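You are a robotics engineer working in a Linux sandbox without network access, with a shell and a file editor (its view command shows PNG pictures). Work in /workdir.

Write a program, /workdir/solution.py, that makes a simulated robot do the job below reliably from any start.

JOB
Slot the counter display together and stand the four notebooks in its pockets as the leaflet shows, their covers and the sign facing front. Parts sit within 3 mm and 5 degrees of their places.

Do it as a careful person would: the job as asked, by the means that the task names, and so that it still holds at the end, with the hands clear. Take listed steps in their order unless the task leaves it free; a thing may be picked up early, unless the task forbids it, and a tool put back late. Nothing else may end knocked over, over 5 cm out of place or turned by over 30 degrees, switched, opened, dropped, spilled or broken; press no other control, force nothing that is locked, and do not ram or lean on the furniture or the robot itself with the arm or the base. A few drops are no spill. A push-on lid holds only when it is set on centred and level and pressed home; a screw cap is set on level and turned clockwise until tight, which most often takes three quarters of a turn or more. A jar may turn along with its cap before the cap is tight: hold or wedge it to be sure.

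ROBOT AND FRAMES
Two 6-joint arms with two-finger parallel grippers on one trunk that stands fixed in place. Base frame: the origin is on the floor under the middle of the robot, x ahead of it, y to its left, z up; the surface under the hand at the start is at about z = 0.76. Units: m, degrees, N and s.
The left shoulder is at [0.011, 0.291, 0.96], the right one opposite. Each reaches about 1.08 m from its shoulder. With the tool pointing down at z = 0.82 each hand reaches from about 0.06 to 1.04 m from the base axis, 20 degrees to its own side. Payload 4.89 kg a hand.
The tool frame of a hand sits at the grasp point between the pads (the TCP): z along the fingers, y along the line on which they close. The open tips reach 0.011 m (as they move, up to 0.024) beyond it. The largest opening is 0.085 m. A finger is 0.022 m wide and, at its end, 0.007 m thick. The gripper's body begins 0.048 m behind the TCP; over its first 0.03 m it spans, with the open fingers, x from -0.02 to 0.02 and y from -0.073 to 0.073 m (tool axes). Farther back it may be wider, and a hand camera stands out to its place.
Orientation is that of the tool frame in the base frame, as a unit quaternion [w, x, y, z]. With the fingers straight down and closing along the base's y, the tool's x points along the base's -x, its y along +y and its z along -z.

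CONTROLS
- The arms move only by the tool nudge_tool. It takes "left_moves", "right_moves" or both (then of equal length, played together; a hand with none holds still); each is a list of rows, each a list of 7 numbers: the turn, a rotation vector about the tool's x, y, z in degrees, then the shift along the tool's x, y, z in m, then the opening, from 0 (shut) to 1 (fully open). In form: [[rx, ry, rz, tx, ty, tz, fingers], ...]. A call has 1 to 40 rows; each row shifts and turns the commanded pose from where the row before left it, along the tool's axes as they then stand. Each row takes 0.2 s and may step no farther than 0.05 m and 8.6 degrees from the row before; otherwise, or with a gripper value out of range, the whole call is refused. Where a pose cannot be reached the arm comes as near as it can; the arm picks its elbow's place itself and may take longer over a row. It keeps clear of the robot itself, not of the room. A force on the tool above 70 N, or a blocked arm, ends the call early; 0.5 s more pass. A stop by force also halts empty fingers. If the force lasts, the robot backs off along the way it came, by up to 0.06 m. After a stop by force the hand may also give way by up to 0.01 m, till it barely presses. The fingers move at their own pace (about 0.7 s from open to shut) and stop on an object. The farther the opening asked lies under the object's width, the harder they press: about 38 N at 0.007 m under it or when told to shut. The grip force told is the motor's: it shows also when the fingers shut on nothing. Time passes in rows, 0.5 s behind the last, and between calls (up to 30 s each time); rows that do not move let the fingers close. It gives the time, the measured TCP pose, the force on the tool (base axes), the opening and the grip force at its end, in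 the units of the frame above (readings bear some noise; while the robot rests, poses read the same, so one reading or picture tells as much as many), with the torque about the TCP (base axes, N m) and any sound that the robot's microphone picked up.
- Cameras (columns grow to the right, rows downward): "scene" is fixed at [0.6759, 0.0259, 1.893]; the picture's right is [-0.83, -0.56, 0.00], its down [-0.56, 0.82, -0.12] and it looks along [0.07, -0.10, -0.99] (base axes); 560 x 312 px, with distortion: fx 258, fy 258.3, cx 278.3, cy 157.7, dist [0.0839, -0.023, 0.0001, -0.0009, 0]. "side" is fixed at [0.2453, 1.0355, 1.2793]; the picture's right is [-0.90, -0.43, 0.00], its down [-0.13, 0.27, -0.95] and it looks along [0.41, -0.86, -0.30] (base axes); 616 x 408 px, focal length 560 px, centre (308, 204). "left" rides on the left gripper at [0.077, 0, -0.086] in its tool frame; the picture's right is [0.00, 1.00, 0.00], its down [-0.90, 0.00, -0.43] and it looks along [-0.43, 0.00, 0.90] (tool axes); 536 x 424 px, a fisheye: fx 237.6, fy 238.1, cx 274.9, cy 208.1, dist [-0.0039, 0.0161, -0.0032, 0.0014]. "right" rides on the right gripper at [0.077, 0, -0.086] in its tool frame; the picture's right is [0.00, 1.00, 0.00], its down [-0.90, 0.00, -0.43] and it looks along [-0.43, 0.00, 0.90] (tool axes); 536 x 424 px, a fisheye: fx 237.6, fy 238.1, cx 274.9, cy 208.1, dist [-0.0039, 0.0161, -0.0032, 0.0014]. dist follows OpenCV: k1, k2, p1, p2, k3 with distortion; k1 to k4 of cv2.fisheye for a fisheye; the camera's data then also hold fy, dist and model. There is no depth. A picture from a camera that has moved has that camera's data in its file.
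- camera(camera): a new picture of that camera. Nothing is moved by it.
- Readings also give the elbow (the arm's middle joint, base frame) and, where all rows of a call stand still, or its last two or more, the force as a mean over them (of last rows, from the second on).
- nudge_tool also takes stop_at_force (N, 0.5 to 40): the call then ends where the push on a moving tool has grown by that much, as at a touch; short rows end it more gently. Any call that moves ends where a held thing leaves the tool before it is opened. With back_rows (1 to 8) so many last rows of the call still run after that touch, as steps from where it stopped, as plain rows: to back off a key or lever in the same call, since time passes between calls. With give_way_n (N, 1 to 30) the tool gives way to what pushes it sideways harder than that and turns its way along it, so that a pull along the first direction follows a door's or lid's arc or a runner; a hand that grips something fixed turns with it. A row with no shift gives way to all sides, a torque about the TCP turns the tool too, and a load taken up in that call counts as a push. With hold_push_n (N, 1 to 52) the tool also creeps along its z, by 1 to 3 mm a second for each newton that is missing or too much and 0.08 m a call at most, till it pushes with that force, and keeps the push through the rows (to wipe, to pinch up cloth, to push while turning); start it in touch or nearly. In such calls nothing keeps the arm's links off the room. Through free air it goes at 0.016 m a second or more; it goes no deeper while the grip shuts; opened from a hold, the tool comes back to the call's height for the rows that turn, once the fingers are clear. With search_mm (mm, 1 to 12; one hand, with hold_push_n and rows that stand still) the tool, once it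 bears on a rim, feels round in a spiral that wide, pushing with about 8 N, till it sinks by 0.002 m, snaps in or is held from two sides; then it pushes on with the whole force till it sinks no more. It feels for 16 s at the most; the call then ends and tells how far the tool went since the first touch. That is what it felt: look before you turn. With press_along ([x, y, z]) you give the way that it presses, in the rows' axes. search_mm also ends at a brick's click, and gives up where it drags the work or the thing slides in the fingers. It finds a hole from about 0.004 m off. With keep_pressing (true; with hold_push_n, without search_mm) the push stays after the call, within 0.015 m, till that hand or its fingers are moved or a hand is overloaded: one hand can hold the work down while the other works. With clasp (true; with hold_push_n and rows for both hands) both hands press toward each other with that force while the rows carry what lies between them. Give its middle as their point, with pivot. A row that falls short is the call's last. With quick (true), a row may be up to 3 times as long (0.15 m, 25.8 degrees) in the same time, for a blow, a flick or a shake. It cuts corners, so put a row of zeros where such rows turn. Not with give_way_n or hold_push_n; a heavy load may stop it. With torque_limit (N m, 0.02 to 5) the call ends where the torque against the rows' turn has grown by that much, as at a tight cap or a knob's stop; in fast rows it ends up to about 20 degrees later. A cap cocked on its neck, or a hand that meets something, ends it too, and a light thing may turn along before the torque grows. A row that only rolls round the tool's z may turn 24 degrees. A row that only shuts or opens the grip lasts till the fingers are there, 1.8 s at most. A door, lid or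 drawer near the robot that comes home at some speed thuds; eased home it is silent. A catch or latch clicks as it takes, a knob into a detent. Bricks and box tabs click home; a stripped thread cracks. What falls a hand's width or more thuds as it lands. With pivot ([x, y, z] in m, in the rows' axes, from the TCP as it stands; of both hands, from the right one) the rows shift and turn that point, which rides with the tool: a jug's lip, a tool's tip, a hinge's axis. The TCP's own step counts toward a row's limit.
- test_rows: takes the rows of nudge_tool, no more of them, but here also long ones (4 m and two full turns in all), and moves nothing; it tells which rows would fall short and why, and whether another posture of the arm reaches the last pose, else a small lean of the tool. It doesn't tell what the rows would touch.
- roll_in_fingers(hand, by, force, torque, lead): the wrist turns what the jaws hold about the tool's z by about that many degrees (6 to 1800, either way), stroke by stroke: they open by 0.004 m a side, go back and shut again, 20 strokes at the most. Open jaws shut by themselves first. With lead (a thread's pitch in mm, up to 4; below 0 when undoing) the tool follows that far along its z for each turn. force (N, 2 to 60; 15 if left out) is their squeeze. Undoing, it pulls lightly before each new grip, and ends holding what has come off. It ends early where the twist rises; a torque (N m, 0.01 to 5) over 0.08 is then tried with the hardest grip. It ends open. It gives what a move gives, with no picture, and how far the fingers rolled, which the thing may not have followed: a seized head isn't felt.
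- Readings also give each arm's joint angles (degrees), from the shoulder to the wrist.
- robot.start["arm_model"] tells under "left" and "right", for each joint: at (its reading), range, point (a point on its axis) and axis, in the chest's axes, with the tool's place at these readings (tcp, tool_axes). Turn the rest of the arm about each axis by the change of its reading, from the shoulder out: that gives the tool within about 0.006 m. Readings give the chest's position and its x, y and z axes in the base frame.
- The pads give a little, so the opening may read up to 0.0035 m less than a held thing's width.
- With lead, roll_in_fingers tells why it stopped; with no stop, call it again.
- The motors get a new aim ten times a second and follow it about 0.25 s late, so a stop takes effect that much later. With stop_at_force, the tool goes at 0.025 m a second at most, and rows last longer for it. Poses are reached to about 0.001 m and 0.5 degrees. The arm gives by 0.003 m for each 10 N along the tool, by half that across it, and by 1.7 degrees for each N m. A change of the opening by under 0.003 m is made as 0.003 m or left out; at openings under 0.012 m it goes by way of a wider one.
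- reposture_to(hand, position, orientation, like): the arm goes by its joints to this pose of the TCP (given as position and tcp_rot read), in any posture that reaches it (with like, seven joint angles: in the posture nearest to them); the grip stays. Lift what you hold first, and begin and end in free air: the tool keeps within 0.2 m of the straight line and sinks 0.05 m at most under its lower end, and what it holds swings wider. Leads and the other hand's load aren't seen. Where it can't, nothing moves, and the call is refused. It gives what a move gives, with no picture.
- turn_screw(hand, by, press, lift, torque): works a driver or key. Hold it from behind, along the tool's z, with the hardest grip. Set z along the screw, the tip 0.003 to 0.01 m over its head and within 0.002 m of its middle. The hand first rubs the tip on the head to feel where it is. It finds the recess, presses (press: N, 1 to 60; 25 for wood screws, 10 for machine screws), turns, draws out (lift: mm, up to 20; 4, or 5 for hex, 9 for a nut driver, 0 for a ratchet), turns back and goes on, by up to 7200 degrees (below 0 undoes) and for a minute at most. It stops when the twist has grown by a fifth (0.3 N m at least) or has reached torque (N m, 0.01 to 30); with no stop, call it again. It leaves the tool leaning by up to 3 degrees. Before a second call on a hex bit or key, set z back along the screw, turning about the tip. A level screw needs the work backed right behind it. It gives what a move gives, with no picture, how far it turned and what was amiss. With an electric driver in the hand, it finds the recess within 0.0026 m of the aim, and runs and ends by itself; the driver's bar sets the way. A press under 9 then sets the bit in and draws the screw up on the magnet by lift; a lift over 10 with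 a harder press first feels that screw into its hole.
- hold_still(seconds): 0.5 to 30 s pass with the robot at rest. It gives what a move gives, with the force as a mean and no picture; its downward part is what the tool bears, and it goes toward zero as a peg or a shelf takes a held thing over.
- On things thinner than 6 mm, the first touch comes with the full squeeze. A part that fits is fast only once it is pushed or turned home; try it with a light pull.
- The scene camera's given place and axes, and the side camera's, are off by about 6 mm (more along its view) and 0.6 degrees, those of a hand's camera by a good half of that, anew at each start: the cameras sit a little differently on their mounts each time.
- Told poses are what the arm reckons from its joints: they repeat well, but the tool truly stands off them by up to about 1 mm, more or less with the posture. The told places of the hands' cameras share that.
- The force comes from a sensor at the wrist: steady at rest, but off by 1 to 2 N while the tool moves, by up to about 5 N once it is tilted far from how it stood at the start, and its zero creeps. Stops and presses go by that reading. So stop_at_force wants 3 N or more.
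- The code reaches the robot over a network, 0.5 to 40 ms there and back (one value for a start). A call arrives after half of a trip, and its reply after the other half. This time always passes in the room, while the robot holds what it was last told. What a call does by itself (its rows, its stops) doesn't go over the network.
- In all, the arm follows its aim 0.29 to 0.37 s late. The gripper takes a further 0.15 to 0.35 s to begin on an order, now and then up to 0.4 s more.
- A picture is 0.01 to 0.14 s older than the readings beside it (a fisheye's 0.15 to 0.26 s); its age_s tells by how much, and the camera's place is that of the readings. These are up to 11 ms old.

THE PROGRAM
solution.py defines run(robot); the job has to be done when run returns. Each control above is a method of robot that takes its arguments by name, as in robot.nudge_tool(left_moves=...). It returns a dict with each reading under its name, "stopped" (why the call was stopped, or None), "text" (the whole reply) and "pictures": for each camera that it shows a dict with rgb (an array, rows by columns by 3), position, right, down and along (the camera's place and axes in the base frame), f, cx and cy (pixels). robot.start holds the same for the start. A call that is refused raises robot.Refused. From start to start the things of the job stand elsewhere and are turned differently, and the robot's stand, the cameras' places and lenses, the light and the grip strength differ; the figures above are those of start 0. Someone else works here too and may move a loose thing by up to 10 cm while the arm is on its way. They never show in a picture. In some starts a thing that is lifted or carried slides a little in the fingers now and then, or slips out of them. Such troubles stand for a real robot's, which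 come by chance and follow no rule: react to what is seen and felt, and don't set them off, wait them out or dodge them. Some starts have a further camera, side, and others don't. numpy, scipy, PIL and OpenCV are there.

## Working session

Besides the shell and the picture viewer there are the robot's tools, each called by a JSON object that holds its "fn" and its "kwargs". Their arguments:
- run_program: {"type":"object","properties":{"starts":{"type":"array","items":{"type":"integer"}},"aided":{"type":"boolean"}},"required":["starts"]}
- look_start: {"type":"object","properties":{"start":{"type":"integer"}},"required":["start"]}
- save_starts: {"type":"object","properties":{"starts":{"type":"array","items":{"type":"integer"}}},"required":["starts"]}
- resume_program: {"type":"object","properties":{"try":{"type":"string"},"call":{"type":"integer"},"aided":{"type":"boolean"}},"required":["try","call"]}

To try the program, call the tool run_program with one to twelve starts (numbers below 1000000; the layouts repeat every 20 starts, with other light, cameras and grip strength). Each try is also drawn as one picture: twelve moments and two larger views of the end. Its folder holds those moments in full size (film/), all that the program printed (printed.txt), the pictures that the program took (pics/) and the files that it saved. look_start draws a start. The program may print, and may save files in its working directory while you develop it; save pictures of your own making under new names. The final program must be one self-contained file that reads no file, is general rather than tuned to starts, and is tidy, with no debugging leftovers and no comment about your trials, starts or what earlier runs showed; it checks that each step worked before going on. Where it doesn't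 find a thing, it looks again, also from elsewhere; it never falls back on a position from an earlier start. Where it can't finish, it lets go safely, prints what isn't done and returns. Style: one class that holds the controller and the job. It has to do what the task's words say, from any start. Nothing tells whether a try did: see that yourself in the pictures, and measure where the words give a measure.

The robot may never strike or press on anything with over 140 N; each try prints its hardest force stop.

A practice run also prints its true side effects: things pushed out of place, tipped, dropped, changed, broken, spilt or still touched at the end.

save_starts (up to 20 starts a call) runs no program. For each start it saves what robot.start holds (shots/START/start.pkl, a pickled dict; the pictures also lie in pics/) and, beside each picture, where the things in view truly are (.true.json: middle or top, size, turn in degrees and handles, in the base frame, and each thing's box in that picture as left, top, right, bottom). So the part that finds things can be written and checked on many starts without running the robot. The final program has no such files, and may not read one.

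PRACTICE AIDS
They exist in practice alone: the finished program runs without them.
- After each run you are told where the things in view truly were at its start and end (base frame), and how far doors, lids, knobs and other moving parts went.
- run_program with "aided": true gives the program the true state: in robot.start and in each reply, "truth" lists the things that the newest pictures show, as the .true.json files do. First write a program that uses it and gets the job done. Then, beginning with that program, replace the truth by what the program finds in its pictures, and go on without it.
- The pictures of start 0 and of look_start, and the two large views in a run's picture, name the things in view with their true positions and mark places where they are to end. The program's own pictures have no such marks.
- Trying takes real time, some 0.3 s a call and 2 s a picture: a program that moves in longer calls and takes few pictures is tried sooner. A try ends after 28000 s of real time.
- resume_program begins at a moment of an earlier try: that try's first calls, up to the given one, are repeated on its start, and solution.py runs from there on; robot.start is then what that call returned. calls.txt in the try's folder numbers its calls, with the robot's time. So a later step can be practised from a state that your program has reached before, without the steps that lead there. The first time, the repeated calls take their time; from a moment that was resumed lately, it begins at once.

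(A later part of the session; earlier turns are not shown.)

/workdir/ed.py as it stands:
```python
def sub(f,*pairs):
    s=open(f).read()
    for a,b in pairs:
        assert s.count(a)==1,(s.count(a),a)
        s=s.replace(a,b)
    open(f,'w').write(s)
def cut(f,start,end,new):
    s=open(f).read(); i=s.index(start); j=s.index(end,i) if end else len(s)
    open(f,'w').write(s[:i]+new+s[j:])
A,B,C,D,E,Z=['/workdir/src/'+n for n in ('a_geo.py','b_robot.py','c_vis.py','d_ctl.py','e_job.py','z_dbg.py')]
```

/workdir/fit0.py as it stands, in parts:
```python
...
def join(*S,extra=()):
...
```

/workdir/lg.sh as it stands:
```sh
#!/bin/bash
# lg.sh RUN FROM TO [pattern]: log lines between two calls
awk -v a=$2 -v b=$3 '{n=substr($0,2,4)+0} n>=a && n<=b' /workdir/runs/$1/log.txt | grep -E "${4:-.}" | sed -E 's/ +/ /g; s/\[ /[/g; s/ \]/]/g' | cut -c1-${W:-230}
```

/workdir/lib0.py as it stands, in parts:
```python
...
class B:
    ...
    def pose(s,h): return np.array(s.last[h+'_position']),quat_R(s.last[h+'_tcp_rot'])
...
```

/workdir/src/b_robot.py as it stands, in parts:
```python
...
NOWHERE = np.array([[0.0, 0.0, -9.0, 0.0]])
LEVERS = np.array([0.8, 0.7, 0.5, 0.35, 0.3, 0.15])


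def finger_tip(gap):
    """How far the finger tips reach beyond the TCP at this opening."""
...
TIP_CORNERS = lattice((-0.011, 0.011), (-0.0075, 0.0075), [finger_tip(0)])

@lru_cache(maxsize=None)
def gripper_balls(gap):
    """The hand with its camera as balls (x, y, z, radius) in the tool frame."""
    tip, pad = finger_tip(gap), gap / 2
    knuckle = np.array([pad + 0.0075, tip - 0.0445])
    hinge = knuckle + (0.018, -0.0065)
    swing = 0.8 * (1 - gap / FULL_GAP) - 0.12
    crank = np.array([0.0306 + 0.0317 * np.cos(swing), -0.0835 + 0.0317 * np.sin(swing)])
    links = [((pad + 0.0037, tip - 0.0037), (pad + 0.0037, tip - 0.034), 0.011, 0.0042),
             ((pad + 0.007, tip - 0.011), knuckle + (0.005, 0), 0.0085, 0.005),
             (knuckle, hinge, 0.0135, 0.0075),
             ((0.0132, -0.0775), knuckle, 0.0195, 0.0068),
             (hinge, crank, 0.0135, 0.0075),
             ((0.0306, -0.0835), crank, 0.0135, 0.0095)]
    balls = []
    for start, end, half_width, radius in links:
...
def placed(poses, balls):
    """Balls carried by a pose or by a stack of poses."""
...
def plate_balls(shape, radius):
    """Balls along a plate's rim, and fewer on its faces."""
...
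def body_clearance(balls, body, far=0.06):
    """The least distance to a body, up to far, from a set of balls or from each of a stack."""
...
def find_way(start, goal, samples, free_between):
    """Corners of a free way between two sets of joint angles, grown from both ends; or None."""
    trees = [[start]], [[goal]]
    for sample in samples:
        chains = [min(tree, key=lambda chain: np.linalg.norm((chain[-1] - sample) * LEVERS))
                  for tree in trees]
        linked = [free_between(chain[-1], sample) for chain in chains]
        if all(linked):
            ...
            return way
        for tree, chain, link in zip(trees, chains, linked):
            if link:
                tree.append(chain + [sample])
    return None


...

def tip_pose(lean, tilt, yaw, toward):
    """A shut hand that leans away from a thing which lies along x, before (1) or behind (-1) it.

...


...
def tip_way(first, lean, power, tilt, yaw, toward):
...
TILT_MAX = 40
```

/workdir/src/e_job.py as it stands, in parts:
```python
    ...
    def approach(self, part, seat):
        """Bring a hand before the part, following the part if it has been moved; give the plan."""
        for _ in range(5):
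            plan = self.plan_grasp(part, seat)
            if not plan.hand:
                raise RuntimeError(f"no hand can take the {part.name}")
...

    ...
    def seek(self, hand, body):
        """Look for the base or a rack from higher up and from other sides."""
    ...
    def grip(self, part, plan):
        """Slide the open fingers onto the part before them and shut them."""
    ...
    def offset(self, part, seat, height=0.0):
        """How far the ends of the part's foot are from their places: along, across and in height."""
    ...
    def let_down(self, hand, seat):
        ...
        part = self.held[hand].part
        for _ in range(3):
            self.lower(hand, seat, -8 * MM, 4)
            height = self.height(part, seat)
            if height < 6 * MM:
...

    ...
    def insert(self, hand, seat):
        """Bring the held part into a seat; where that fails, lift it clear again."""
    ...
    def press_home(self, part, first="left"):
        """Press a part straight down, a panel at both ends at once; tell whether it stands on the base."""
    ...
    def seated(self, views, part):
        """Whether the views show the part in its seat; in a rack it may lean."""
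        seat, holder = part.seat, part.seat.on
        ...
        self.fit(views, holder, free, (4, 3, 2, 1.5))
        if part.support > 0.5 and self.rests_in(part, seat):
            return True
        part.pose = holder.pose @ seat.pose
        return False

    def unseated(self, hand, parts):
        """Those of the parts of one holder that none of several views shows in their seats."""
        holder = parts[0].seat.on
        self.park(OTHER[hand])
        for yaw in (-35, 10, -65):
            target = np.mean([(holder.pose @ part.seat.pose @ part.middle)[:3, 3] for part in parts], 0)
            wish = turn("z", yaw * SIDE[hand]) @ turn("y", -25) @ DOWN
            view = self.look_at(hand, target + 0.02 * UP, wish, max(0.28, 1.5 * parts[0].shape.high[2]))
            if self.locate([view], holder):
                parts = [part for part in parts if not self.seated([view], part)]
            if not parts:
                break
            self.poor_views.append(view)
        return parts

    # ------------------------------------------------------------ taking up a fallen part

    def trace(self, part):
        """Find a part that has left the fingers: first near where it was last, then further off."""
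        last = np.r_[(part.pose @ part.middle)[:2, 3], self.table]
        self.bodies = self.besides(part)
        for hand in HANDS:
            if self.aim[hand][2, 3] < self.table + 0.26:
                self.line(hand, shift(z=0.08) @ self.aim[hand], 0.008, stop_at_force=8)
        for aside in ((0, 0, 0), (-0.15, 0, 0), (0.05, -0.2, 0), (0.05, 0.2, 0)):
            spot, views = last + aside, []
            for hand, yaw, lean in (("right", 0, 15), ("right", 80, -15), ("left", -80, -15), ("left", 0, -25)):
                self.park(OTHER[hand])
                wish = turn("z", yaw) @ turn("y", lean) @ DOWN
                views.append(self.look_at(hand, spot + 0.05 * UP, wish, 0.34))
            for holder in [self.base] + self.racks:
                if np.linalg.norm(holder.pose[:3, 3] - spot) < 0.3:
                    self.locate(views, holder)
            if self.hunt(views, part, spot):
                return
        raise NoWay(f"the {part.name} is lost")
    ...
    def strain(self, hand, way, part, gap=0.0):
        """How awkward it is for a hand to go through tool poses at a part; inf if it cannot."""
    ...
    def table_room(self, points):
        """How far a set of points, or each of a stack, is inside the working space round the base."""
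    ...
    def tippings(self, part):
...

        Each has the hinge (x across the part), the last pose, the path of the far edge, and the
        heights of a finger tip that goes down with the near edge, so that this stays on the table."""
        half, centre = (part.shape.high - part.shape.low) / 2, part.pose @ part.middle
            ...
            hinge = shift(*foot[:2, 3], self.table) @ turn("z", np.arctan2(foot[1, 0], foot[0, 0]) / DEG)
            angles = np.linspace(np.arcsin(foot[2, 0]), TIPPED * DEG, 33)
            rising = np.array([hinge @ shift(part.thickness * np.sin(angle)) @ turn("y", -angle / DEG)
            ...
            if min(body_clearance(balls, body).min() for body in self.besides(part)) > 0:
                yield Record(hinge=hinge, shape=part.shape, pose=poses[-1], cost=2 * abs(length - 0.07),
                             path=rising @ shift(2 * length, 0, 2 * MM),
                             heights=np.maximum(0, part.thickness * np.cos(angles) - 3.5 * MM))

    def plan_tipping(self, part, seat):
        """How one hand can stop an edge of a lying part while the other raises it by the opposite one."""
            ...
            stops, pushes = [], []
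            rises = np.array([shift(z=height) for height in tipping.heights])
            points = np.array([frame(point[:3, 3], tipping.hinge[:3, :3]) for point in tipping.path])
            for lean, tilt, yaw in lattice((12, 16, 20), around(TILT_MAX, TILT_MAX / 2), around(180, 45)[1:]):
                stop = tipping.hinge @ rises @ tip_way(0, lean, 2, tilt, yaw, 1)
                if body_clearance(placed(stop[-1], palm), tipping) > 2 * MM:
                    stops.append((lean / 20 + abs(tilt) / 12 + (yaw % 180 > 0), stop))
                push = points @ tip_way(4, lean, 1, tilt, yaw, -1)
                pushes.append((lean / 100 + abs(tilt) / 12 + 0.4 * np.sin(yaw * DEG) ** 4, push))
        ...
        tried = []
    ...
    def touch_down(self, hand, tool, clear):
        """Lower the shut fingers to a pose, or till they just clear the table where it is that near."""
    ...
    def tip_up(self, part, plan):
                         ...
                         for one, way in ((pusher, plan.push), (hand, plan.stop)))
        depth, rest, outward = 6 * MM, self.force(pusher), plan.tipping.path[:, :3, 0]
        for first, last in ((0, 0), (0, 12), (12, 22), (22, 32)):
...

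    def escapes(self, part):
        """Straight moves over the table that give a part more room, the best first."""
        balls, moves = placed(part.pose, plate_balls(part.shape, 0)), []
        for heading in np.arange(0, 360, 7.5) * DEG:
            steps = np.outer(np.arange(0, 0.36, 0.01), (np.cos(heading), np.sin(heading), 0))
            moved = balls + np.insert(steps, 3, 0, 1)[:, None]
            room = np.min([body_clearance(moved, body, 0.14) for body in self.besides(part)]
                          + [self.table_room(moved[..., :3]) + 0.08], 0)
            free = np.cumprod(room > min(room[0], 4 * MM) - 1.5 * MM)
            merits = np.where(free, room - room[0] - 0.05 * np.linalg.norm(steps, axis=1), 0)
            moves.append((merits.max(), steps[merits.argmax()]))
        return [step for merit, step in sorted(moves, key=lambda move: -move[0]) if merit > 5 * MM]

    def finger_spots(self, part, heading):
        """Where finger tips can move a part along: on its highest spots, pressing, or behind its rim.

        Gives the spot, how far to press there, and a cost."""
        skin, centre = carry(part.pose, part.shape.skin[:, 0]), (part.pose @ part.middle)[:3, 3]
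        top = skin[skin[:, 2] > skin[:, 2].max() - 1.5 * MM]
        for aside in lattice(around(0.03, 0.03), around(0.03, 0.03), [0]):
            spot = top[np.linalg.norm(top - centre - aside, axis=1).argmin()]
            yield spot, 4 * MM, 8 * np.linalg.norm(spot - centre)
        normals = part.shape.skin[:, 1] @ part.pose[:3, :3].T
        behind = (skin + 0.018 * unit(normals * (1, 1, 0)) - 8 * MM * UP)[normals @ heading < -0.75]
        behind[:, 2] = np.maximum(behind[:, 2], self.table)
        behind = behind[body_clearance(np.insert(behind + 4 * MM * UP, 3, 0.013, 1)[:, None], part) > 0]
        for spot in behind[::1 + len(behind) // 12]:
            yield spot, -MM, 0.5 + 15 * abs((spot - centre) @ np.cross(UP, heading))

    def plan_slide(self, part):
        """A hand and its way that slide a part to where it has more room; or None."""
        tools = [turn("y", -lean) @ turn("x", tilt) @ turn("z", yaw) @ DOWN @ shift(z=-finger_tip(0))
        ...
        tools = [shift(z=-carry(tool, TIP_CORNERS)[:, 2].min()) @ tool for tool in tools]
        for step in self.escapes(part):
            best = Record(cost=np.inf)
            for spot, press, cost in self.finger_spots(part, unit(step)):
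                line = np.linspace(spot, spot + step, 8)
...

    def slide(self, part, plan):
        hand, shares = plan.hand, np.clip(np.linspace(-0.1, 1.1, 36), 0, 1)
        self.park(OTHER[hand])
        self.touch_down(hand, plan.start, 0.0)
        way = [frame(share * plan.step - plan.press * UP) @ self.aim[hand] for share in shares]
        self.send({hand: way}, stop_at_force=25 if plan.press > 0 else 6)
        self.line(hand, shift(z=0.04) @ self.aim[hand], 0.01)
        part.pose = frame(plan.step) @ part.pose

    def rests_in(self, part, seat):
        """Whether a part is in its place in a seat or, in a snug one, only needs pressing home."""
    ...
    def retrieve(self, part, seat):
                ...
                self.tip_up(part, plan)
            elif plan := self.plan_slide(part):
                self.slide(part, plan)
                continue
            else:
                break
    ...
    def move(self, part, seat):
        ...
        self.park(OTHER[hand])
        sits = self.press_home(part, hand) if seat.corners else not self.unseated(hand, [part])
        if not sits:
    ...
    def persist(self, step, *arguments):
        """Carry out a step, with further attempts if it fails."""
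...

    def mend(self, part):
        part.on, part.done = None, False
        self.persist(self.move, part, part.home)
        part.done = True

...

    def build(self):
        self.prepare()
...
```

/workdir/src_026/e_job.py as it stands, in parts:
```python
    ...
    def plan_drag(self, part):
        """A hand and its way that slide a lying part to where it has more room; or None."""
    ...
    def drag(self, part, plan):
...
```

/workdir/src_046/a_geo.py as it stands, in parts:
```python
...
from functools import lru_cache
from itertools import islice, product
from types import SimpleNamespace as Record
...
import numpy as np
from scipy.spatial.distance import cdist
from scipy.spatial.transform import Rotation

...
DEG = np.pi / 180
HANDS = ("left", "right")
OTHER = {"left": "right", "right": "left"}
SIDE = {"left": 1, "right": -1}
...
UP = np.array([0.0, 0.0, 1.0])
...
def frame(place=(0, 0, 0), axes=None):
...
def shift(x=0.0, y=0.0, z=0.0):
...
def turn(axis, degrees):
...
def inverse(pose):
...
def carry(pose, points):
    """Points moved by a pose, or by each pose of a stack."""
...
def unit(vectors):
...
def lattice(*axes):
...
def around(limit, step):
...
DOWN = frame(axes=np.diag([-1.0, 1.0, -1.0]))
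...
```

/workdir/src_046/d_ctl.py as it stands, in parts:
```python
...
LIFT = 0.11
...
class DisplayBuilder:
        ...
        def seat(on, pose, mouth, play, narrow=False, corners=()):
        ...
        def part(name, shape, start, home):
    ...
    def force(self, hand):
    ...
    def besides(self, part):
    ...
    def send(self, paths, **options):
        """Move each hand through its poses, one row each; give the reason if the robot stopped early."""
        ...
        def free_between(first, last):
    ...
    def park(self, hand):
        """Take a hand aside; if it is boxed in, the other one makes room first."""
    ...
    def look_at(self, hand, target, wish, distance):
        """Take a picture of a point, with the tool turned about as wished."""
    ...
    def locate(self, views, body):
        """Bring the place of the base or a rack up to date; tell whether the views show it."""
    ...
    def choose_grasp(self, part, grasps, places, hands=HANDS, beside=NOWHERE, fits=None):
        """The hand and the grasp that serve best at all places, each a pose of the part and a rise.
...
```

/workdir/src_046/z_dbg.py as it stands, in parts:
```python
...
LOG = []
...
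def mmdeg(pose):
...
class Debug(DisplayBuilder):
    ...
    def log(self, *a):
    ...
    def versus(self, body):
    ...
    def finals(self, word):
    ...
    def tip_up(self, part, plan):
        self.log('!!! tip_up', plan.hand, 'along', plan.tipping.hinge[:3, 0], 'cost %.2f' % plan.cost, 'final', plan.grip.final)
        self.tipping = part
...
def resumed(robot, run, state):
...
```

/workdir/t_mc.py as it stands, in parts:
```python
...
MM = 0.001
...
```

```bash
cd /workdir && sed -n 1,30p src/a_geo.py && python3 - <<'EOF'
from ed import *
sub(A, ('from scipy.spatial.distance import cdist\n', 'from scipy.sparse.csgraph import dijkstra\nfrom scipy.spatial import KDTree\nfrom scipy.spatial.distance import cdist\n'))
cut(E, '    def escapes(self, part):', '    def finger_spots(', '''    def escapes(self, part):
        """Shifts over the table to places with more room and in better reach of both hands, the best
        first; each with the first straight stretch of a free way there."""
        steps = np.r_[[(0, 0, 0)], lattice(around(0.4, 0.01), around(0.4, 0.01), [0]) + (MM, 0, 0)]
        balls, room = placed(part.pose, plate_balls(part.shape, 0)), []
        for some in np.array_split(steps, 8):
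            moved = balls + np.insert(some, 3, 0, 1)[:, None]
            room += list(np.min([body_clearance(moved, body, 0.1) for body in self.besides(part)]
                                + [self.table_room(moved[..., :3]) + 0.02], 0))
        free = np.r_[True, room[1:] > np.clip(room[0], 0, 4 * MM) - 1.5 * MM]
        steps, room, places = steps[free], np.array(room)[free], KDTree(steps[free])
        lengths, previous = dijkstra(places.sparse_distance_matrix(places, 0.015), indices=0,
                                     return_predecessors=True)
        reach = cdist(steps + (part.pose @ part.middle)[:3, 3], [arm.points[0] for arm in self.arms.values()])
        merits = room - 0.4 * np.maximum(0.8, reach.max(1)) - 0.05 * lengths
        merits -= merits[0]
        while np.isfinite(merits.max()):
            goal = corner = merits.argmax()
            while places.query(np.linspace(0, steps[corner], 80))[0].max() > 7.1 * MM:
                corner = previous[corner]
            yield Record(whole=steps[goal], first=steps[corner], merit=merits[goal])
            merits[np.linalg.norm(steps - steps[goal], axis=1) < 0.03] = -np.inf

    def can_take(self, part, seat, step):
        """Whether a lying part could be taken up after a shift."""
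        before, part.pose = part.pose, frame(step) @ part.pose
        found = self.choose_grasp(part, part.edges, [(part.pose, LIFT)]).hand or self.plan_tipping(part, seat)
        part.pose = before
        return bool(found)

''')
sub(E, ('    def plan_slide(self, part):', '    def plan_slide(self, part, seat):'),
 ('''        for step in self.escapes(part):
            best = Record(cost=np.inf)
''', '''        escapes = list(islice(self.escapes(part), 24))
        for step in chain((escape.first for escape in escapes if self.can_take(part, seat, escape.whole)),
                          (escape.first for escape in escapes if escape.merit > 5 * MM)):
            best = Record(cost=np.inf)
'''), ('self.plan_slide(part):', 'self.plan_slide(part, seat):'))
sub(A, ('from itertools import islice, product', 'from itertools import chain, islice, product'))
EOF
grep -n "chain" src/b_robot.py | head -3
python3 build.py; F=$(grep FAIL v/mc_base.txt | cut -d' ' -f1); A=$(echo $F | tr ' ' '\n' | awk 'NR%2'); B=$(echo $F | tr ' ' '\n' | awk 'NR%2==0'); (timeout 570 python3 t_mc.py $A > v/mc0.txt &  timeout 570 python3 t_mc.py $B > v/mc1.txt; wait; cat v/mc0.txt v/mc1.txt | sort -n)
```

```text
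"""Slot the counter display together and stand the four notebooks in its pockets.

The kit is modelled as extruded outlines. The hand cameras are calibrated on the display's
base; racks and parts are found by their colours and measured by their edges. One hand
sets each part while the other watches, and every step is checked in new pictures.
"""
from functools import lru_cache
from itertools import islice, product
from types import SimpleNamespace as Record

import cv2
import numpy as np
from scipy.spatial.distance import cdist
from scipy.spatial.transform import Rotation

MM = 0.001
DEG = np.pi / 180
HANDS = ("left", "right")
OTHER = {"left": "right", "right": "left"}
SIDE = {"left": 1, "right": -1}
TABLE = 0.76
FULL_GAP = 0.0853
FINGER_ROOM = 13 * MM
UP = np.array([0.0, 0.0, 1.0])


# ---------------------------------------------------------------- poses

def frame(place=(0, 0, 0), axes=None):
    pose = np.eye(4)
186:        chains = [min(tree, key=lambda chain: np.linalg.norm((chain[-1] - sample) * LEVERS))
188:        linked = [free_between(chain[-1], sample) for chain in chains]
190:            way = chains[0] + [sample] + chains[1][::-1]
2644 lines
0 FAIL 046_start110 orange notebook [ 0.87 -0.24] slide [-1.  5.] stuck [ 0.86 -0.19] 43s
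1 OK   046_start111 tall panel [0.83 0.24] slide [-2. -2.] tip 2.9 9s
2 FAIL 046_start112 orange notebook [ 0.8  -0.37] slide [3. 3.] stuck [ 0.83 -0.34] 10s
10 OK   043_start105 purple notebook [ 0.82 -0.24] slide [-2. -4.] tip 5.4 11s
18 OK   046_start114 orange notebook [ 0.8  -0.27] slide [2. 7.] tip 3.2 13s
20 FAIL 046_start118 orange notebook [ 0.88 -0.16] slide [ 2. -2.] stuck [ 0.9  -0.18] 59s
24 OK   043_start105 medium panel [0.92 0.04] slide [3. 0.] edges 3s
25 FAIL 043_start106 tall panel [0.9  0.35] slide [3. 2.] stuck [0.93 0.37] 20s
32 OK   046_start114 orange notebook [ 0.87 -0.27] slide [-9.  3.] tip 3.6 22s
33 OK   046_start117 red notebook [ 0.79 -0.13] tip 2.9 2s
53 OK   043_start106 purple notebook [ 0.79 -0.23] slide [-2.  3.] tip 4.6 11s
67 OK   043_start106 purple notebook [ 0.78 -0.25] tip 3.2 2s
68 FAIL 043_start107 tall panel [0.78 0.46] slide [ 8. -4.] stuck [0.87 0.42] 61s
69 OK   043_start108 left cheek [0.97 0.11] slide [  2. -13.] tip 8.4 9s
70 OK   046_start110 red notebook [ 0.88 -0.18] slide [-1. -3.] tip 7.4 8s
73 OK   046_start113 orange notebook [ 0.73 -0.13] tip 4.4 16s
75 FAIL 046_start117 tall panel [0.81 0.46] slide [-1. -4.] slide [-2. -2.] slide [ 0. -1.] stuck [0.78 0.39] 38s
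80 OK   043_start105 orange notebook [ 0.81 -0.28] slide [-1.  1.] tip 4.4 10s
85 FAIL 046_start111 red notebook [ 0.91 -0.31] slide [2. 1.] stuck [ 0.93 -0.3 ] 14s
90 FAIL 046_start118 red notebook [ 0.92 -0.34] slide [ 0. 12.] stuck [ 0.92 -0.22] 53s
91 OK   046_start124 purple notebook [ 0.88 -0.16] tip 5.4 2s
97 OK   043_start108 middle cheek [ 0.96 -0.  ] tip 5.3 2s
115 OK   046_start113 green notebook [ 0.77 -0.15] tip 3.0 3s
122 OK   043_start105 orange notebook [ 0.83 -0.28] slide [-15.  -8.] tip 4.1 8s
127 OK   046_start111 tall panel [0.85 0.29] slide [ 1. -9.] tip 3.0 9s
129 OK   046_start113 green notebook [ 0.77 -0.08] tip 2.7 5s
130 OK   046_start114 red notebook [ 0.76 -0.25] slide [5. 2.] tip 4.5 13s
146 FAIL 046_start118 orange notebook [ 0.9  -0.38] slide [ 0. 19.] stuck [ 0.9  -0.19] 57s
150 FAIL 043_start105 tall panel [0.94 0.1 ] slide [-2.  1.] stuck [0.92 0.11] 10s
151 OK   043_start106 purple notebook [ 0.77 -0.23] tip 3.5 5s
```

```bash
cd /workdir && python3 - <<'EOF'
from ed import *
s = open(B).read()
i = s.index('def tip_pose(')
s = s[:i] + '''@lru_cache(maxsize=None)
def tip_poses(lean, tilt, yaw, toward):
    """A shut hand that leans ever more away from a thing which lies along x, before (1) or behind (-1) it.

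    The tip's corner nearest to the thing is at the origin; with the thing before it, the hand is
    raised till its lowest corner is level with the origin. A tilt to the side adds to the reach."""
    poses = []
    for share in np.linspace(0, 1, ARC_STEPS):
        angle = -lean * share ** 2 if toward > 0 else 4 + lean * share
        tool = turn("y", angle) @ turn("x", tilt) @ turn("z", yaw) @ DOWN
        corners = carry(tool, TIP_CORNERS)
        x, _, z = corners[np.argmax(corners @ (toward, 0, -0.01))]
        poses.append(shift(-x, -corners[:, 1].mean(), -(corners[:, 2].min() if toward > 0 else z)) @ tool)
    return np.array(poses)
'''
s = s.replace('LEVERS = np.array([0.8, 0.7, 0.5, 0.35, 0.3, 0.15])\n', 'LEVERS = np.array([0.8, 0.7, 0.5, 0.35, 0.3, 0.15])\nARC_STEPS = 33\n')
s = s.replace('''        for tree, chain, link in zip(trees, chains, linked):
            if link:
                tree.append(chain + [sample])''', '''        for tree, branch, link in zip(trees, branches, linked):
            if link:
                tree.append(branch + [sample])''').replace('''        chains = [min(tree, key=lambda chain: np.linalg.norm((chain[-1] - sample) * LEVERS))
                  for tree in trees]
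        linked = [free_between(chain[-1], sample) for chain in chains]''', '''        branches = [min(tree, key=lambda branch: np.linalg.norm((branch[-1] - sample) * LEVERS))
                    for tree in trees]
        linked = [free_between(branch[-1], sample) for branch in branches]''').replace('way = chains[0] + [sample] + chains[1][::-1]', 'way = branches[0] + [sample] + branches[1][::-1]')
open(B, 'w').write(s)
sub(E, ('TIPPED * DEG, 33)', 'TIPPED * DEG, ARC_STEPS)'),
('''                yield Record(hinge=hinge, shape=part.shape, pose=poses[-1], cost=2 * abs(length - 0.07),
                             path=rising @ shift(2 * length, 0, 2 * MM),
''', '''                path = [frame(point, hinge[:3, :3]) for point in (rising @ shift(2 * length, 0, 2 * MM))[:, :3, 3]]
                yield Record(hinge=hinge, shape=part.shape, pose=poses[-1], cost=2 * abs(length - 0.07),
                             path=np.array(path), outward=rising[:, :3, 0],
'''),
('''            rises = np.array([shift(z=height) for height in tipping.heights])
            points = np.array([frame(point[:3, 3], tipping.hinge[:3, :3]) for point in tipping.path])
''', '''            places = np.array([tipping.hinge @ shift(z=height) for height in tipping.heights])
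'''),
('around(TILT_MAX, TILT_MAX / 2)', 'around(40, 20)'),
('stop = tipping.hinge @ rises @ tip_way(0, lean, 2, tilt, yaw, 1)', 'stop = places @ tip_poses(lean, tilt, yaw, 1)'),
('push = points @ tip_way(4, lean, 1, tilt, yaw, -1)', 'push = tipping.path @ tip_poses(lean, tilt, yaw, -1)'),
('plan.tipping.path[:, :3, 0]', 'plan.tipping.outward'),
('''        Each has the hinge (x across the part), the last pose, the path of the far edge, and the
        heights of a finger tip that goes down with the near edge, so that this stays on the table."""''',
'''        Each has the hinge (x across the part), the last pose, the path and the outward directions of the
        far edge, and the heights of a finger tip that goes down with the near edge to keep it on the table."""'''))
cut(E, '    def plan_slide(self, part, seat):', '    def slide(self, part, plan):', '''    def plan_drag(self, part, step, spots):
        """A hand and a tool pose whose shut fingers can move a part by a step from one of the spots; or None."""
        tools = [turn("y", -lean) @ turn("x", tilt) @ turn("z", yaw) @ DOWN @ shift(z=-finger_tip(0))
                 for lean, tilt, yaw in lattice((0, 15, 30), (0, -20, 20), around(90, 45))]
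        tools = [shift(z=-carry(tool, TIP_CORNERS)[:, 2].min()) @ tool for tool in tools]
        best = Record(cost=np.inf)
        for spot, press, cost in spots:
            line = np.linspace(spot, spot + step, 8)
            tips = np.insert(line + 9 * MM * UP, 3, 9 * MM, 1)
            if min(body_clearance(tips, body) for body in self.besides(part)) < 4 * MM:
                continue
            for tool, hand in product(tools, HANDS):
                total = cost + np.arccos(-tool[2, 2])
                if total < best.cost:
                    total += self.strain(hand, np.array([frame(point) @ tool for point in line]), part)
                if total < best.cost:
                    best = Record(cost=total, hand=hand, start=frame(spot) @ tool, step=step, press=press)
        return best if best.cost < np.inf else None

    def plan_slide(self, part, seat):
        """A drag toward where a lying part can be taken up, else to where it has more room; or None."""
        escapes = list(islice(self.escapes(part), 24)) if abs(part.pose[2, 1]) > 0.25 else []
        steps = chain((escape.first for escape in escapes if self.can_take(part, seat, escape.whole)),
                      (escape.first for escape in escapes if escape.merit > 5 * MM))
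        plans = (self.plan_drag(part, step, self.finger_spots(part, unit(step))) for step in steps)
        return next(filter(None, plans), None)

''')
sub(E, ('''    def slide(self, part, plan):
        hand, shares = plan.hand, np.clip(np.linspace(-0.1, 1.1, 36), 0, 1)
''', '''    def drag(self, plan):
        hand, shares = plan.hand, np.clip(np.linspace(-0.1, 1.1, 36), 0, 1)
'''), ('''        self.line(hand, shift(z=0.04) @ self.aim[hand], 0.01)
        part.pose = frame(plan.step) @ part.pose
''', '''        self.line(hand, shift(z=0.04) @ self.aim[hand], 0.005)
'''), ('''                self.slide(part, plan)
                continue
''', '''                self.drag(plan)
                part.pose = frame(plan.step) @ part.pose
                continue
'''), ('''        for _ in range(3):
            self.trace(part)
''', '''        for _ in range(5):
            self.trace(part)
'''),
('''        """Whether the views show the part in its seat; in a rack it may lean."""''', '''        """Whether the views show the part in its seat; where they show it at all, it is fitted to them."""'''),
('''        if part.support > 0.5 and self.rests_in(part, seat):
            return True
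        part.pose = holder.pose @ seat.pose
        return False
''', '''        if part.support > 0.5:
            return self.rests_in(part, seat)
        part.pose = holder.pose @ seat.pose
        return False
'''))
cut(E, '    def unseated(self, hand, parts):', '    # ------------------------------------------------------------ taking up a fallen part', '''    def unseated(self, hand, parts):
        """Those of the parts of one holder that none of several views shows in their seats."""
        holder, views = parts[0].seat.on, []
        self.park(OTHER[hand])
        for yaw in (-35, 10, -65):
            target = np.mean([(holder.pose @ part.seat.pose @ part.middle)[:3, 3] for part in parts], 0)
            wish = turn("z", yaw * SIDE[hand]) @ turn("y", -25) @ DOWN
            views.append(self.look_at(hand, target + 0.02 * UP, wish, max(0.28, 1.5 * parts[0].shape.high[2])))
            if self.locate(views[-1:], holder):
                parts = [part for part in parts if not self.seated(views[-1:], part)]
            if not parts:
                break
            self.poor_views.append(views[-1])
        return [part for part in parts if not self.seated(views, part)]

    def straighten(self, part):
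        """Draw the top of a part that leans in its seat back over its foot; tell whether that was done."""
        top, front = carry(part.pose, (0, 0, part.shape.high[2])), -part.pose[:3, 1] * (1, 1, 0)
        step = front * (front @ (part.pose[:3, 3] - top))
        if np.linalg.norm(step) < 3 * MM or self.offset(part, part.seat).max() > 4 * MM:
            return False
        plan = self.plan_drag(part, step, [(top + aside * MM * front, 2 * MM, aside / 10) for aside in range(0, 13, 2)])
        if plan:
            self.drag(plan)
            part.pose = part.seat.on.pose @ part.seat.pose
        return bool(plan)

    def stand_up(self, hand, parts):
        """Set upright those of the parts that lean in their seats; give those that are still not in place."""
        for tries_left in (2, 1, 0):
            parts = self.unseated(hand, parts)
            if not (tries_left and [part for part in parts if self.straighten(part)]):
                return parts

''')
sub(E, ('else not self.unseated(hand, [part])', 'else not self.stand_up(hand, [part])'))
cut(E, '    def mend(self, part):', '    def build(self):', '''    def press_again(self, panel):
        panel.done = self.press_home(panel)
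        if not panel.done:
            self.seek("right", self.base)
            raise RuntimeError(f"the {panel.name} does not sit right")

    def settle(self):
        """Press the panels home once more, since each that goes in may lift the others, and see
        that the notebooks still stand upright in their pockets."""
        for panel in self.panels[::-1]:
            self.persist(self.press_again, panel)
        for notebook in self.persist(self.stand_up, "right", self.notebooks):
            notebook.done = False

''')
sub(Z, ('''    def mend(self, part):
        self.log('!!! mend', part.name)
        super().mend(part)
''', '''    def straighten(self, part):
        self.log('!!! straighten', part.name, mmdeg(inverse(part.seat.on.pose @ part.seat.pose) @ part.pose), self.versus(part))
        return super().straighten(part)
'''), ('''    def slide(self, part, plan):
        self.log('!!! slide', plan.hand, plan.start[:3, 3] / MM, plan.start[:3, 2], plan.step / MM, plan.press)
        super().slide(part, plan)
''', '''    def drag(self, plan):
        self.log('!!! drag', plan.hand, plan.start[:3, 3] / MM, plan.start[:3, 2], plan.start[:3, 1], plan.step / MM, plan.press)
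        super().drag(plan)
'''), ("""'cost %.2f' % plan.cost, 'final', plan.grip.final)""", """'cost %.2f' % plan.cost, 'final', plan.grip.final, 'stop z', plan.stop[0][:3, 2], 'y', plan.stop[0][:3, 1], 'push z', plan.push[0][:3, 2], 'y', plan.push[0][:3, 1])"""))
EOF
cat > x41.py <<'EOF'
def run(robot):
    J = resumed(robot, '046_start114', 'state_444.pkl')
    for p in J.notebooks:
        p.on = J.base
    try:
        J.log('left', [p.name for p in J.stand_up('right', J.notebooks)])
        J.finals('after')
        for p, mm in ((J.notebooks[0], 9), (J.notebooks[3], 9), (J.notebooks[1], -7), (J.notebooks[2], 12)):
            top, front = carry(p.pose, (0, 0, p.shape.high[2])), -p.pose[:3, 1] * (1, 1, 0)
            plan = J.plan_drag(p, front * mm * MM, [(top + aside * MM * front, 2 * MM, aside / 10) for aside in range(0, 15, 2)])
            if plan:
                J.drag(plan)
        J.finals('tipped')
        J.poor_views = []
        J.log('left', [p.name for p in J.stand_up('right', J.notebooks)])
        J.finals('after')
    except Exception:
        J.log(traceback.format_exc())
    open('log.txt', 'w').write('\n'.join(LOG) + '\n')
EOF
python3 build.py x41.py
```

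```text
2685 lines
```

{"fn": "resume_program", "kwargs": {"try": "046_start114", "call": 444, "aided": true}}

```text
start 114: the program ran to its end; ended at 1603 s after 85 calls; force stops 0; side effects: none; picture: runs/047_start114/film.png
truly, at the start (base frame, m): plywood cheek middle [0.669, -0.15, 0.816], turned -87.0 degrees; plywood cheek middle [0.671, -0.19, 0.816], turned -87.0 degrees; plywood cheek middle [0.673, -0.23, 0.816], turned -87.0 degrees; low cross panel middle [0.696, 0.349, 0.795], turned -123.0 degrees; medium cross panel middle [0.738, 0.322, 0.808], turned -123.0 degrees; tall cross panel middle [0.78, 0.295, 0.82], turned -123.0 degrees; display sign middle [0.82, 0.269, 0.881], turned -123.0 degrees; green display notebook middle [0.585, -0.343, 0.841], turned -112.0 degrees; purple display notebook middle [0.631, -0.362, 0.841], turned -112.0 degrees; red display notebook middle [0.678, -0.38, 0.841], turned -112.0 degrees; orange display notebook middle [0.724, -0.399, 0.841], turned -112.0 degrees; notebook holder middle [0.655, -0.371, 0.781], turned -112.0 degrees; cheek holder middle [0.671, -0.19, 0.773], turned -87.0 degrees; display base middle [0.75, 0.02, 0.785], turned -90.0 degrees; panel holder middle [0.759, 0.308, 0.775], turned -123.0 degrees
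truly, at the end (base frame, m): plywood cheek middle [0.75, 0.121, 0.812], turned -90.0 degrees; plywood cheek middle [0.75, 0.018, 0.812], turned -90.0 degrees; plywood cheek middle [0.75, -0.085, 0.812], turned -90.0 degrees; low cross panel middle [0.718, 0.019, 0.808], turned -90.0 degrees; medium cross panel middle [0.733, 0.018, 0.82], turned -90.0 degrees; tall cross panel middle [0.75, 0.018, 0.833], turned -90.0 degrees; display sign middle [0.78, 0.018, 0.893], turned -90.0 degrees; green display notebook middle [0.725, -0.032, 0.853], turned -90.0 degrees; purple display notebook middle [0.742, -0.033, 0.883], turned -90.0 degrees; red display notebook middle [0.726, 0.07, 0.853], turned -90.0 degrees; orange display notebook middle [0.741, 0.068, 0.883], turned -90.0 degrees; display base middle [0.75, 0.019, 0.785], turned -90.0 degrees; cheek holder middle [0.671, -0.192, 0.773], turned -88.0 degrees; leaflet middle [1.039, 0.059, 0.893], turned -90.0 degrees; notebook holder middle [0.655, -0.371, 0.781], turned -112.0 degrees
```

```bash
cd /workdir && W=210 ./lg.sh 047_start114 0 900 'notebook|drag|left \[|Trace|touch|send'
```

```text
[447 1326s] seated green notebook True [-0.82 -0.01 -0.08] [0.31 0. -0.16] sup 0.67 vs truth [-0.47 -1.64 -1.48] yaw 0.0 tilt 0 case 2
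[447 1326s] seated red notebook True [-0.45 -0.47 0.49] [0.16 0.23 1.39] sup 0.76 vs truth [-2.12 -1.3 -0.77] yaw 1.6 tilt 0 case 3
[447 1326s] seated purple notebook False [0.32 0.45 0.19] [-2.81 -0.03 -0.07] sup 0.69 vs truth [-0.98 -1.71 -1.33] yaw 0.1 tilt 3 case 4
[447 1326s] seated orange notebook True [0.1 -0.22 0.43] [0.51 0.63 1.66] sup 0.78 vs truth [-1.22 -0.32 -0.86] yaw 1.8 tilt 0 case 5
[449 1331s] seated purple notebook False [1.02 -0.13 1.19] [-2.38 -0.21 -0.86] sup 0.65 vs truth [-1.99 -2.05 -0.04] yaw -0.8 tilt 3 case 7
[451 1336s] seated purple notebook False [-0.34 0.24 0.26] [-2.74 0.02 0.25] sup 0.63 vs truth [-0.91 -1.01 -1.46] yaw 0.3 tilt 3 case 9
[451 1336s] seated purple notebook False [0.49 0.09 0.35] [-2.85 -0.12 -0.1] sup 0.70 vs truth [-1.34 -1.74 -1.18] yaw -0.0 tilt 3 case 10
[451 1336s] !!! straighten purple notebook [0.49 0.09 0.35] [-2.85 -0.12 -0.1] vs truth [-1.34 -1.74 -1.18] yaw -0.0 tilt 3
[451 1336s] !!! drag right [742.24 -34.62 980.96] [0.26 0. -0.97] [0. 1. 0.] [-7.68 0. 0.] 0.002
[456 1351s] touch_down right [0.16 0.22 -0.86] [0.6 0.3 0.6]
[460 1365s] seated purple notebook False [-0.06 0.42 0.1] [-2.71 0.27 0.23] sup 0.68 vs truth [-1.01 -1.73 -1.07] yaw 0.5 tilt 3 case 12
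[462 1369s] seated purple notebook False [-0.15 0.7 -0.09] [-2.91 0.07 0.27] sup 0.72 vs truth [-0.51 -1.55 -1.4] yaw 0.3 tilt 3 case 14
[464 1375s] seated purple notebook False [0.11 0.42 0.27] [-2.83 -0.04 0.03] sup 0.73 vs truth [-0.7 -1.71 -1.22] yaw 0.1 tilt 3 case 16
[464 1375s] seated purple notebook False [0.08 0.46 0.06] [-2.75 -0.01 0.16] sup 0.76 vs truth [-0.91 -1.46 -1.31] yaw 0.3 tilt 3 case 17
[464 1375s] !!! straighten purple notebook [0.08 0.46 0.06] [-2.75 -0.01 0.16] vs truth [-0.91 -1.46 -1.31] yaw 0.3 tilt 3
[464 1375s] !!! drag right [742.51 -34.5 980.83] [0.26 0. -0.97] [0. 1. 0.] [-7.36 -0.04 0.] 0.002
[469 1390s] touch_down right [0.29 -0.2 -0.43] [0.5 0.5 0.]
[473 1404s] seated purple notebook False [-0.12 0.56 0.14] [-2.83 -0.24 -0.32] sup 0.66 vs truth [-0.71 -1.11 -1.63] yaw -0.1 tilt 3 case 19
[475 1408s] seated purple notebook False [-0.01 0.62 -0.03] [-2.88 0.2 0.59] sup 0.61 vs truth [-0.56 -1.52 -1.15] yaw 0.5 tilt 3 case 21
[477 1415s] seated purple notebook False [0.01 0.76 0.36] [-2.61 0.02 -0.01] sup 0.77 vs truth [-0.29 -1.11 -1.16] yaw 0.0 tilt 3 case 23
[477 1415s] seated purple notebook False [-0.14 0.84 0.18] [-2.53 -0.05 0.04] sup 0.76 vs truth [-0.82 -1.17 -1.34] yaw 0.1 tilt 3 case 24
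[477 1415s] left ['purple notebook']
[478 1415s] after green notebook [-0.75 0.5 0.] tilt 0 [0.78, 0.926]
[478 1415s] after red notebook [0.25 -0.5 0.] tilt 0 [0.78, 0.926]
[478 1415s] after purple notebook [4.25 -0.5 0.] tilt 3 [0.81, 0.956]
[478 1415s] after orange notebook [-0.75 -2.5 0.] tilt 0 [0.81, 0.956]
[478 1415s] !!! drag right [724.05 -33.56 948.9] [0. 0. -1.] [0. 1. 0.] [-9. -0.03 0.] 0.002
[483 1434s] touch_down right [-0.35 -0.14 1.2] [-0.2 0.9 -0.1]
[485 1445s] send right 11 {} err [0.05 -0.02 2.8] [-0.06 0.09 -0.06] F [0.3 1.5 0.5] gap 0.0 []
[485 1445s] !!! drag left [739.94 66.56 978.87] [0. 0. -1.] [0. 1. 0.] [-9. -0.05 0.] 0.002
[489 1474s] send left 21 {'stop_at_force': 12} err [1.74 -2.06 0.27] [0. 0. 0.34] F [1.1 1.4 1.8] gap 0.0 []
[493 1481s] touch_down left [0.16 0.44 0.73] [1.7 1. 1.8]
[495 1492s] !!! drag left [712.88 68.15 948.81] [0. 0. -1.] [0. 1. 0.] [7. 0.06 -0.] 0.002
[500 1503s] touch_down left [-0.48 0.05 1.09] [1.3 1. 2.3]
[502 1514s] !!! drag right [742.4 -34.09 980.82] [0.26 0. -0.97] [0. 1. 0.] [-11.99 -0.03 0.] 0.002
[509 1549s] touch_down right [0.5 0.39 1.18] [0.3 0.8 0.4]
[512 1560s] tipped green notebook [-0.75 0.5 0.] tilt 0 [0.78, 0.926]
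[512 1560s] tipped red notebook [0.25 -0.5 0.] tilt 0 [0.78, 0.926]
[512 1560s] tipped purple notebook [-4.75 -0.5 0.] tilt 5 [0.81, 0.956]
[512 1560s] tipped orange notebook [-0.75 -2.5 0.] tilt 0 [0.81, 0.956]
[514 1563s] seated green notebook True [-0.69 0.14 -0.03] [0.07 0.04 -0.08] sup 0.67 vs truth [0.14 -1.64 -1.62] yaw 0.1 tilt 0 case 26
[514 1563s] seated red notebook True [-0.76 -0.71 0.52] [-0. 0.34 1.5] sup 0.77 vs truth [-1.9 -0.95 -0.86] yaw 1.6 tilt 0 case 27
[514 1563s] seated purple notebook False [0.33 -0.69 -0.08] [3.77 -0.03 0.05] sup 0.71 vs truth [-1.43 -1.6 -1.75] yaw 0.2 tilt 5 case 28
[514 1563s] seated orange notebook True [0.18 -0.14 0.46] [0.33 0.64 1.82] sup 0.79 vs truth [-0.77 -0.26 -0.9] yaw 2.0 tilt 0 case 29
[516 1567s] seated purple notebook False [-0.02 -0.56 -0.21] [3.72 0.08 0.13] sup 0.74 vs truth [-1.09 -1.35 -1.78] yaw 0.1 tilt 5 case 31
[519 1575s] seated purple notebook False [0.4 0.32 0.16] [4.29 -0.12 0.02] sup 0.74 vs truth [-0.98 -1.6 -1.45] yaw -0.1 tilt 5 case 33
[519 1575s] seated purple notebook False [0.47 0.44 0.06] [4.2 -0.1 -0.02] sup 0.82 vs truth [-1. -1.59 -1.61] yaw -0.0 tilt 5 case 34
[519 1575s] !!! straighten purple notebook [0.47 0.44 0.06] [4.2 -0.1 -0.02] vs truth [-1. -1.59 -1.61] yaw -0.0 tilt 5
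[519 1575s] !!! drag right [730.61 -34.53 978.4] [0. 0. -1.] [0. 1. 0.] [10.72 -0. 0.] 0.002
[524 1589s] touch_down right [-0.61 0.53 1.8] [0.5 0.5 0.7]
[528 1602s] seated purple notebook True [-0.08 -0.14 0.1] [-0.44 0.27 0.17] sup 0.68 vs truth [-0.68 -1.59 -1.14] yaw 0.3 tilt 0 case 36
[528 1602s] left []
[529 1602s] after green notebook [-0.75 0.5 0.] tilt 0 [0.78, 0.926]
[529 1602s] after red notebook [0.25 -0.5 0.] tilt 0 [0.78, 0.926]
[529 1602s] after purple notebook [0.25 -0.5 0.] tilt 0 [0.81, 0.956]
[529 1602s] after orange notebook [-0.75 -2.5 0.] tilt 0 [0.81, 0.956]
```

```bash
cd /workdir && ls runs/047_start114/case_010* && sed -n 449,460p runs/047_start114/calls.txt; cat > x42.py <<'EOF'
def run(robot):
    J = resumed(robot, '047_start114', 'case_010_seated.pkl')
    part = [p for p in J.parts if 'purple' in p.name][0]
    def show(tag, hand):
        J.robot.camera(camera='scene')
        t = [t for t in J.robot.truth if 'purple' in t['name']]
        J.log(tag, 'tool', J.tool(hand)[:3, 3] / MM, 'F', J.force(hand), t and (t[0]['centre'], t[0].get('tilt'), t[0]['foot_top_z']))
    def drag(plan):
        hand = plan.hand
        J.park(OTHER[hand])
        J.touch_down(hand, plan.start, 0.0)
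        show('touched', hand)
        start = J.aim[hand]
        for share in (0, 0.25, 0.5, 0.75, 1):
            J.line(hand, frame(share * plan.step - plan.press * UP) @ start, 0.0005, 3)
            show('share %.2f' % share, hand)
        for i in range(4):
            J.line(hand, shift(z=0.0015) @ J.aim[hand], 0.001, 3)
            show('up', hand)
        J.line(hand, shift(z=0.03) @ J.aim[hand], 0.005, 3)
        show('off', hand)
    J.drag = drag
    J.straighten(part)
    print('\n'.join(LOG))
EOF
python3 build.py x42.py
```

```text
runs/047_start114/case_010_seated.pkl
449 1330.9 s camera
450 1336.1 s nudge_tool
451 1336.1 s camera
452 1339.2 s nudge_tool
453 1345.2 s nudge_tool
454 1346.9 s nudge_tool
455 1349.9 s nudge_tool
456 1351.2 s nudge_tool
457 1359.0 s nudge_tool
458 1361.9 s nudge_tool
459 1365.0 s nudge_tool
460 1365.0 s camera
2690 lines
```

{"fn": "resume_program", "kwargs": {"try": "046_start114", "call": 444, "aided": true}}

```text
start 114: the program ran to its end; ended at 1358 s after 27 calls; force stops 0; side effects: none; picture: runs/048_start114/film.png
truly, at the start (base frame, m): plywood cheek middle [0.669, -0.15, 0.816], turned -87.0 degrees; plywood cheek middle [0.671, -0.19, 0.816], turned -87.0 degrees; plywood cheek middle [0.673, -0.23, 0.816], turned -87.0 degrees; low cross panel middle [0.696, 0.349, 0.795], turned -123.0 degrees; medium cross panel middle [0.738, 0.322, 0.808], turned -123.0 degrees; tall cross panel middle [0.78, 0.295, 0.82], turned -123.0 degrees; display sign middle [0.82, 0.269, 0.881], turned -123.0 degrees; green display notebook middle [0.585, -0.343, 0.841], turned -112.0 degrees; purple display notebook middle [0.631, -0.362, 0.841], turned -112.0 degrees; red display notebook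 middle [0.678, -0.38, 0.841], turned -112.0 degrees; orange display notebook middle [0.724, -0.399, 0.841], turned -112.0 degrees; notebook holder middle [0.655, -0.371, 0.781], turned -112.0 degrees; cheek holder middle [0.671, -0.19, 0.773], turned -87.0 degrees; display base middle [0.75, 0.02, 0.785], turned -90.0 degrees; panel holder middle [0.759, 0.308, 0.775], turned -123.0 degrees
truly, at the end (base frame, m): plywood cheek middle [0.75, 0.121, 0.812], turned -90.0 degrees; plywood cheek middle [0.75, 0.018, 0.812], turned -90.0 degrees; plywood cheek middle [0.75, -0.085, 0.812], turned -90.0 degrees; low cross panel middle [0.718, 0.018, 0.808], turned -90.0 degrees; medium cross panel middle [0.734, 0.018, 0.82], turned -90.0 degrees; tall cross panel middle [0.75, 0.018, 0.833], turned -90.0 degrees; display sign middle [0.78, 0.018, 0.893], turned -90.0 degrees; green display notebook middle [0.725, -0.032, 0.853], turned -90.0 degrees; purple display notebook middle [0.742, -0.033, 0.883], turned -90.0 degrees; red display notebook middle [0.726, 0.07, 0.853], turned -90.0 degrees; orange display notebook middle [0.741, 0.068, 0.883], turned -90.0 degrees; display base middle [0.75, 0.019, 0.785], turned -90.0 degrees; cheek holder middle [0.671, -0.192, 0.773], turned -88.0 degrees; leaflet middle [1.039, 0.059, 0.893], turned -90.0 degrees; notebook holder middle [0.655, -0.371, 0.781], turned -112.0 degrees; panel holder middle [0.761, 0.307, 0.775], turned -123.0 degrees
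[  0    0s] !!! straighten purple notebook [0.49 0.09 0.35] [-2.85 -0.12 -0.1 ] 
[  6 1337s] touch_down right [ 0.56  0.22 -0.66] [ 0.3  0.9 -0.4]
[  7 1337s] touched tool [742.8 -34.4 980.3] F [ 0.3  0.9 -0.4] ([0.746, -0.033, 0.883], 3, [0.81, 0.956])
[  9 1339s] share 0.00 tool [742.8 -34.4 980.2] F [0.2 1.  3.6] ([0.746, -0.033, 0.883], 3, [0.81, 0.956])
[ 11 1342s] share 0.25 tool [740.4 -34.6 980.1] F [0.3 0.7 4. ] ([0.745, -0.033, 0.883], 2, [0.81, 0.956])
[ 13 1344s] share 0.50 tool [738.5 -34.7 980.2] F [0.5 0.  6.3] ([0.744, -0.033, 0.883], 1, [0.81, 0.956])
[ 15 1346s] share 0.75 tool [736.5 -34.6 980. ] F [ 0.1 -0.4  8.8] ([0.743, -0.033, 0.883], 0, [0.81, 0.956])
[ 17 1348s] share 1.00 tool [735.  -34.6 979.9] F [ 0.1 -0.4 10.7] ([0.742, -0.033, 0.883], 0, [0.81, 0.956])
[ 19 1350s] up tool [735.  -34.6 980. ] F [ 0.  -0.8  9.4] ([0.742, -0.033, 0.883], 0, [0.81, 0.956])
[ 21 1352s] up tool [734.9 -34.6 980. ] F [ 0.3 -0.5  6. ] ([0.742, -0.033, 0.883], 0, [0.81, 0.956])
[ 23 1354s] up tool [734.8 -34.6 980. ] F [ 0.2 -0.2  4.1] ([0.742, -0.033, 0.883], 0, [0.81, 0.956])
[ 25 1355s] up tool [734.6 -34.6 980. ] F [0.3 0.1 0. ] ([0.742, -0.033, 0.883], 0, [0.81, 0.956])
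[ 27 1358s] off tool [ 734.8  -35.3 1008.9] F [0.4 0.7 0.1] ([0.742, -0.033, 0.883], 0, [0.81, 0.956])
```

```bash
cd /workdir && cat > x42.py <<'EOF'
def run(robot):
    J = resumed(robot, '047_start114', 'case_010_seated.pkl')
    part = [p for p in J.parts if 'purple' in p.name][0]
    pose = part.pose
    def show(tag, hand):
        J.robot.camera(camera='scene')
        t = [t for t in J.robot.truth if 'purple' in t['name']]
        J.log(tag, 'tool', J.tool(hand)[:3, 3] / MM, 'F', J.force(hand), t and (t[0]['centre'], t[0].get('tilt'), t[0]['foot_top_z']))
    def drag(plan):
        hand, shares = plan.hand, np.clip(np.linspace(-0.1, 1.1, 36), 0, 1)
        J.park(OTHER[hand])
        J.touch_down(hand, plan.start, 0.0)
        show('touched', hand)
        way = [frame(share * plan.step - plan.press * UP) @ J.aim[hand] for share in shares]
        J.send({hand: way}, stop_at_force=25)
        show('dragged', hand)
        J.line(hand, shift(z=0.04) @ J.aim[hand], 0.005)
        for i in range(4):
            show('off', hand)
            J.robot.hold_still(seconds=0.5)
    J.drag = drag
    J.straighten(part)
    print('\n'.join(LOG))
EOF
python3 build.py x42.py
```

```text
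2689 lines
```

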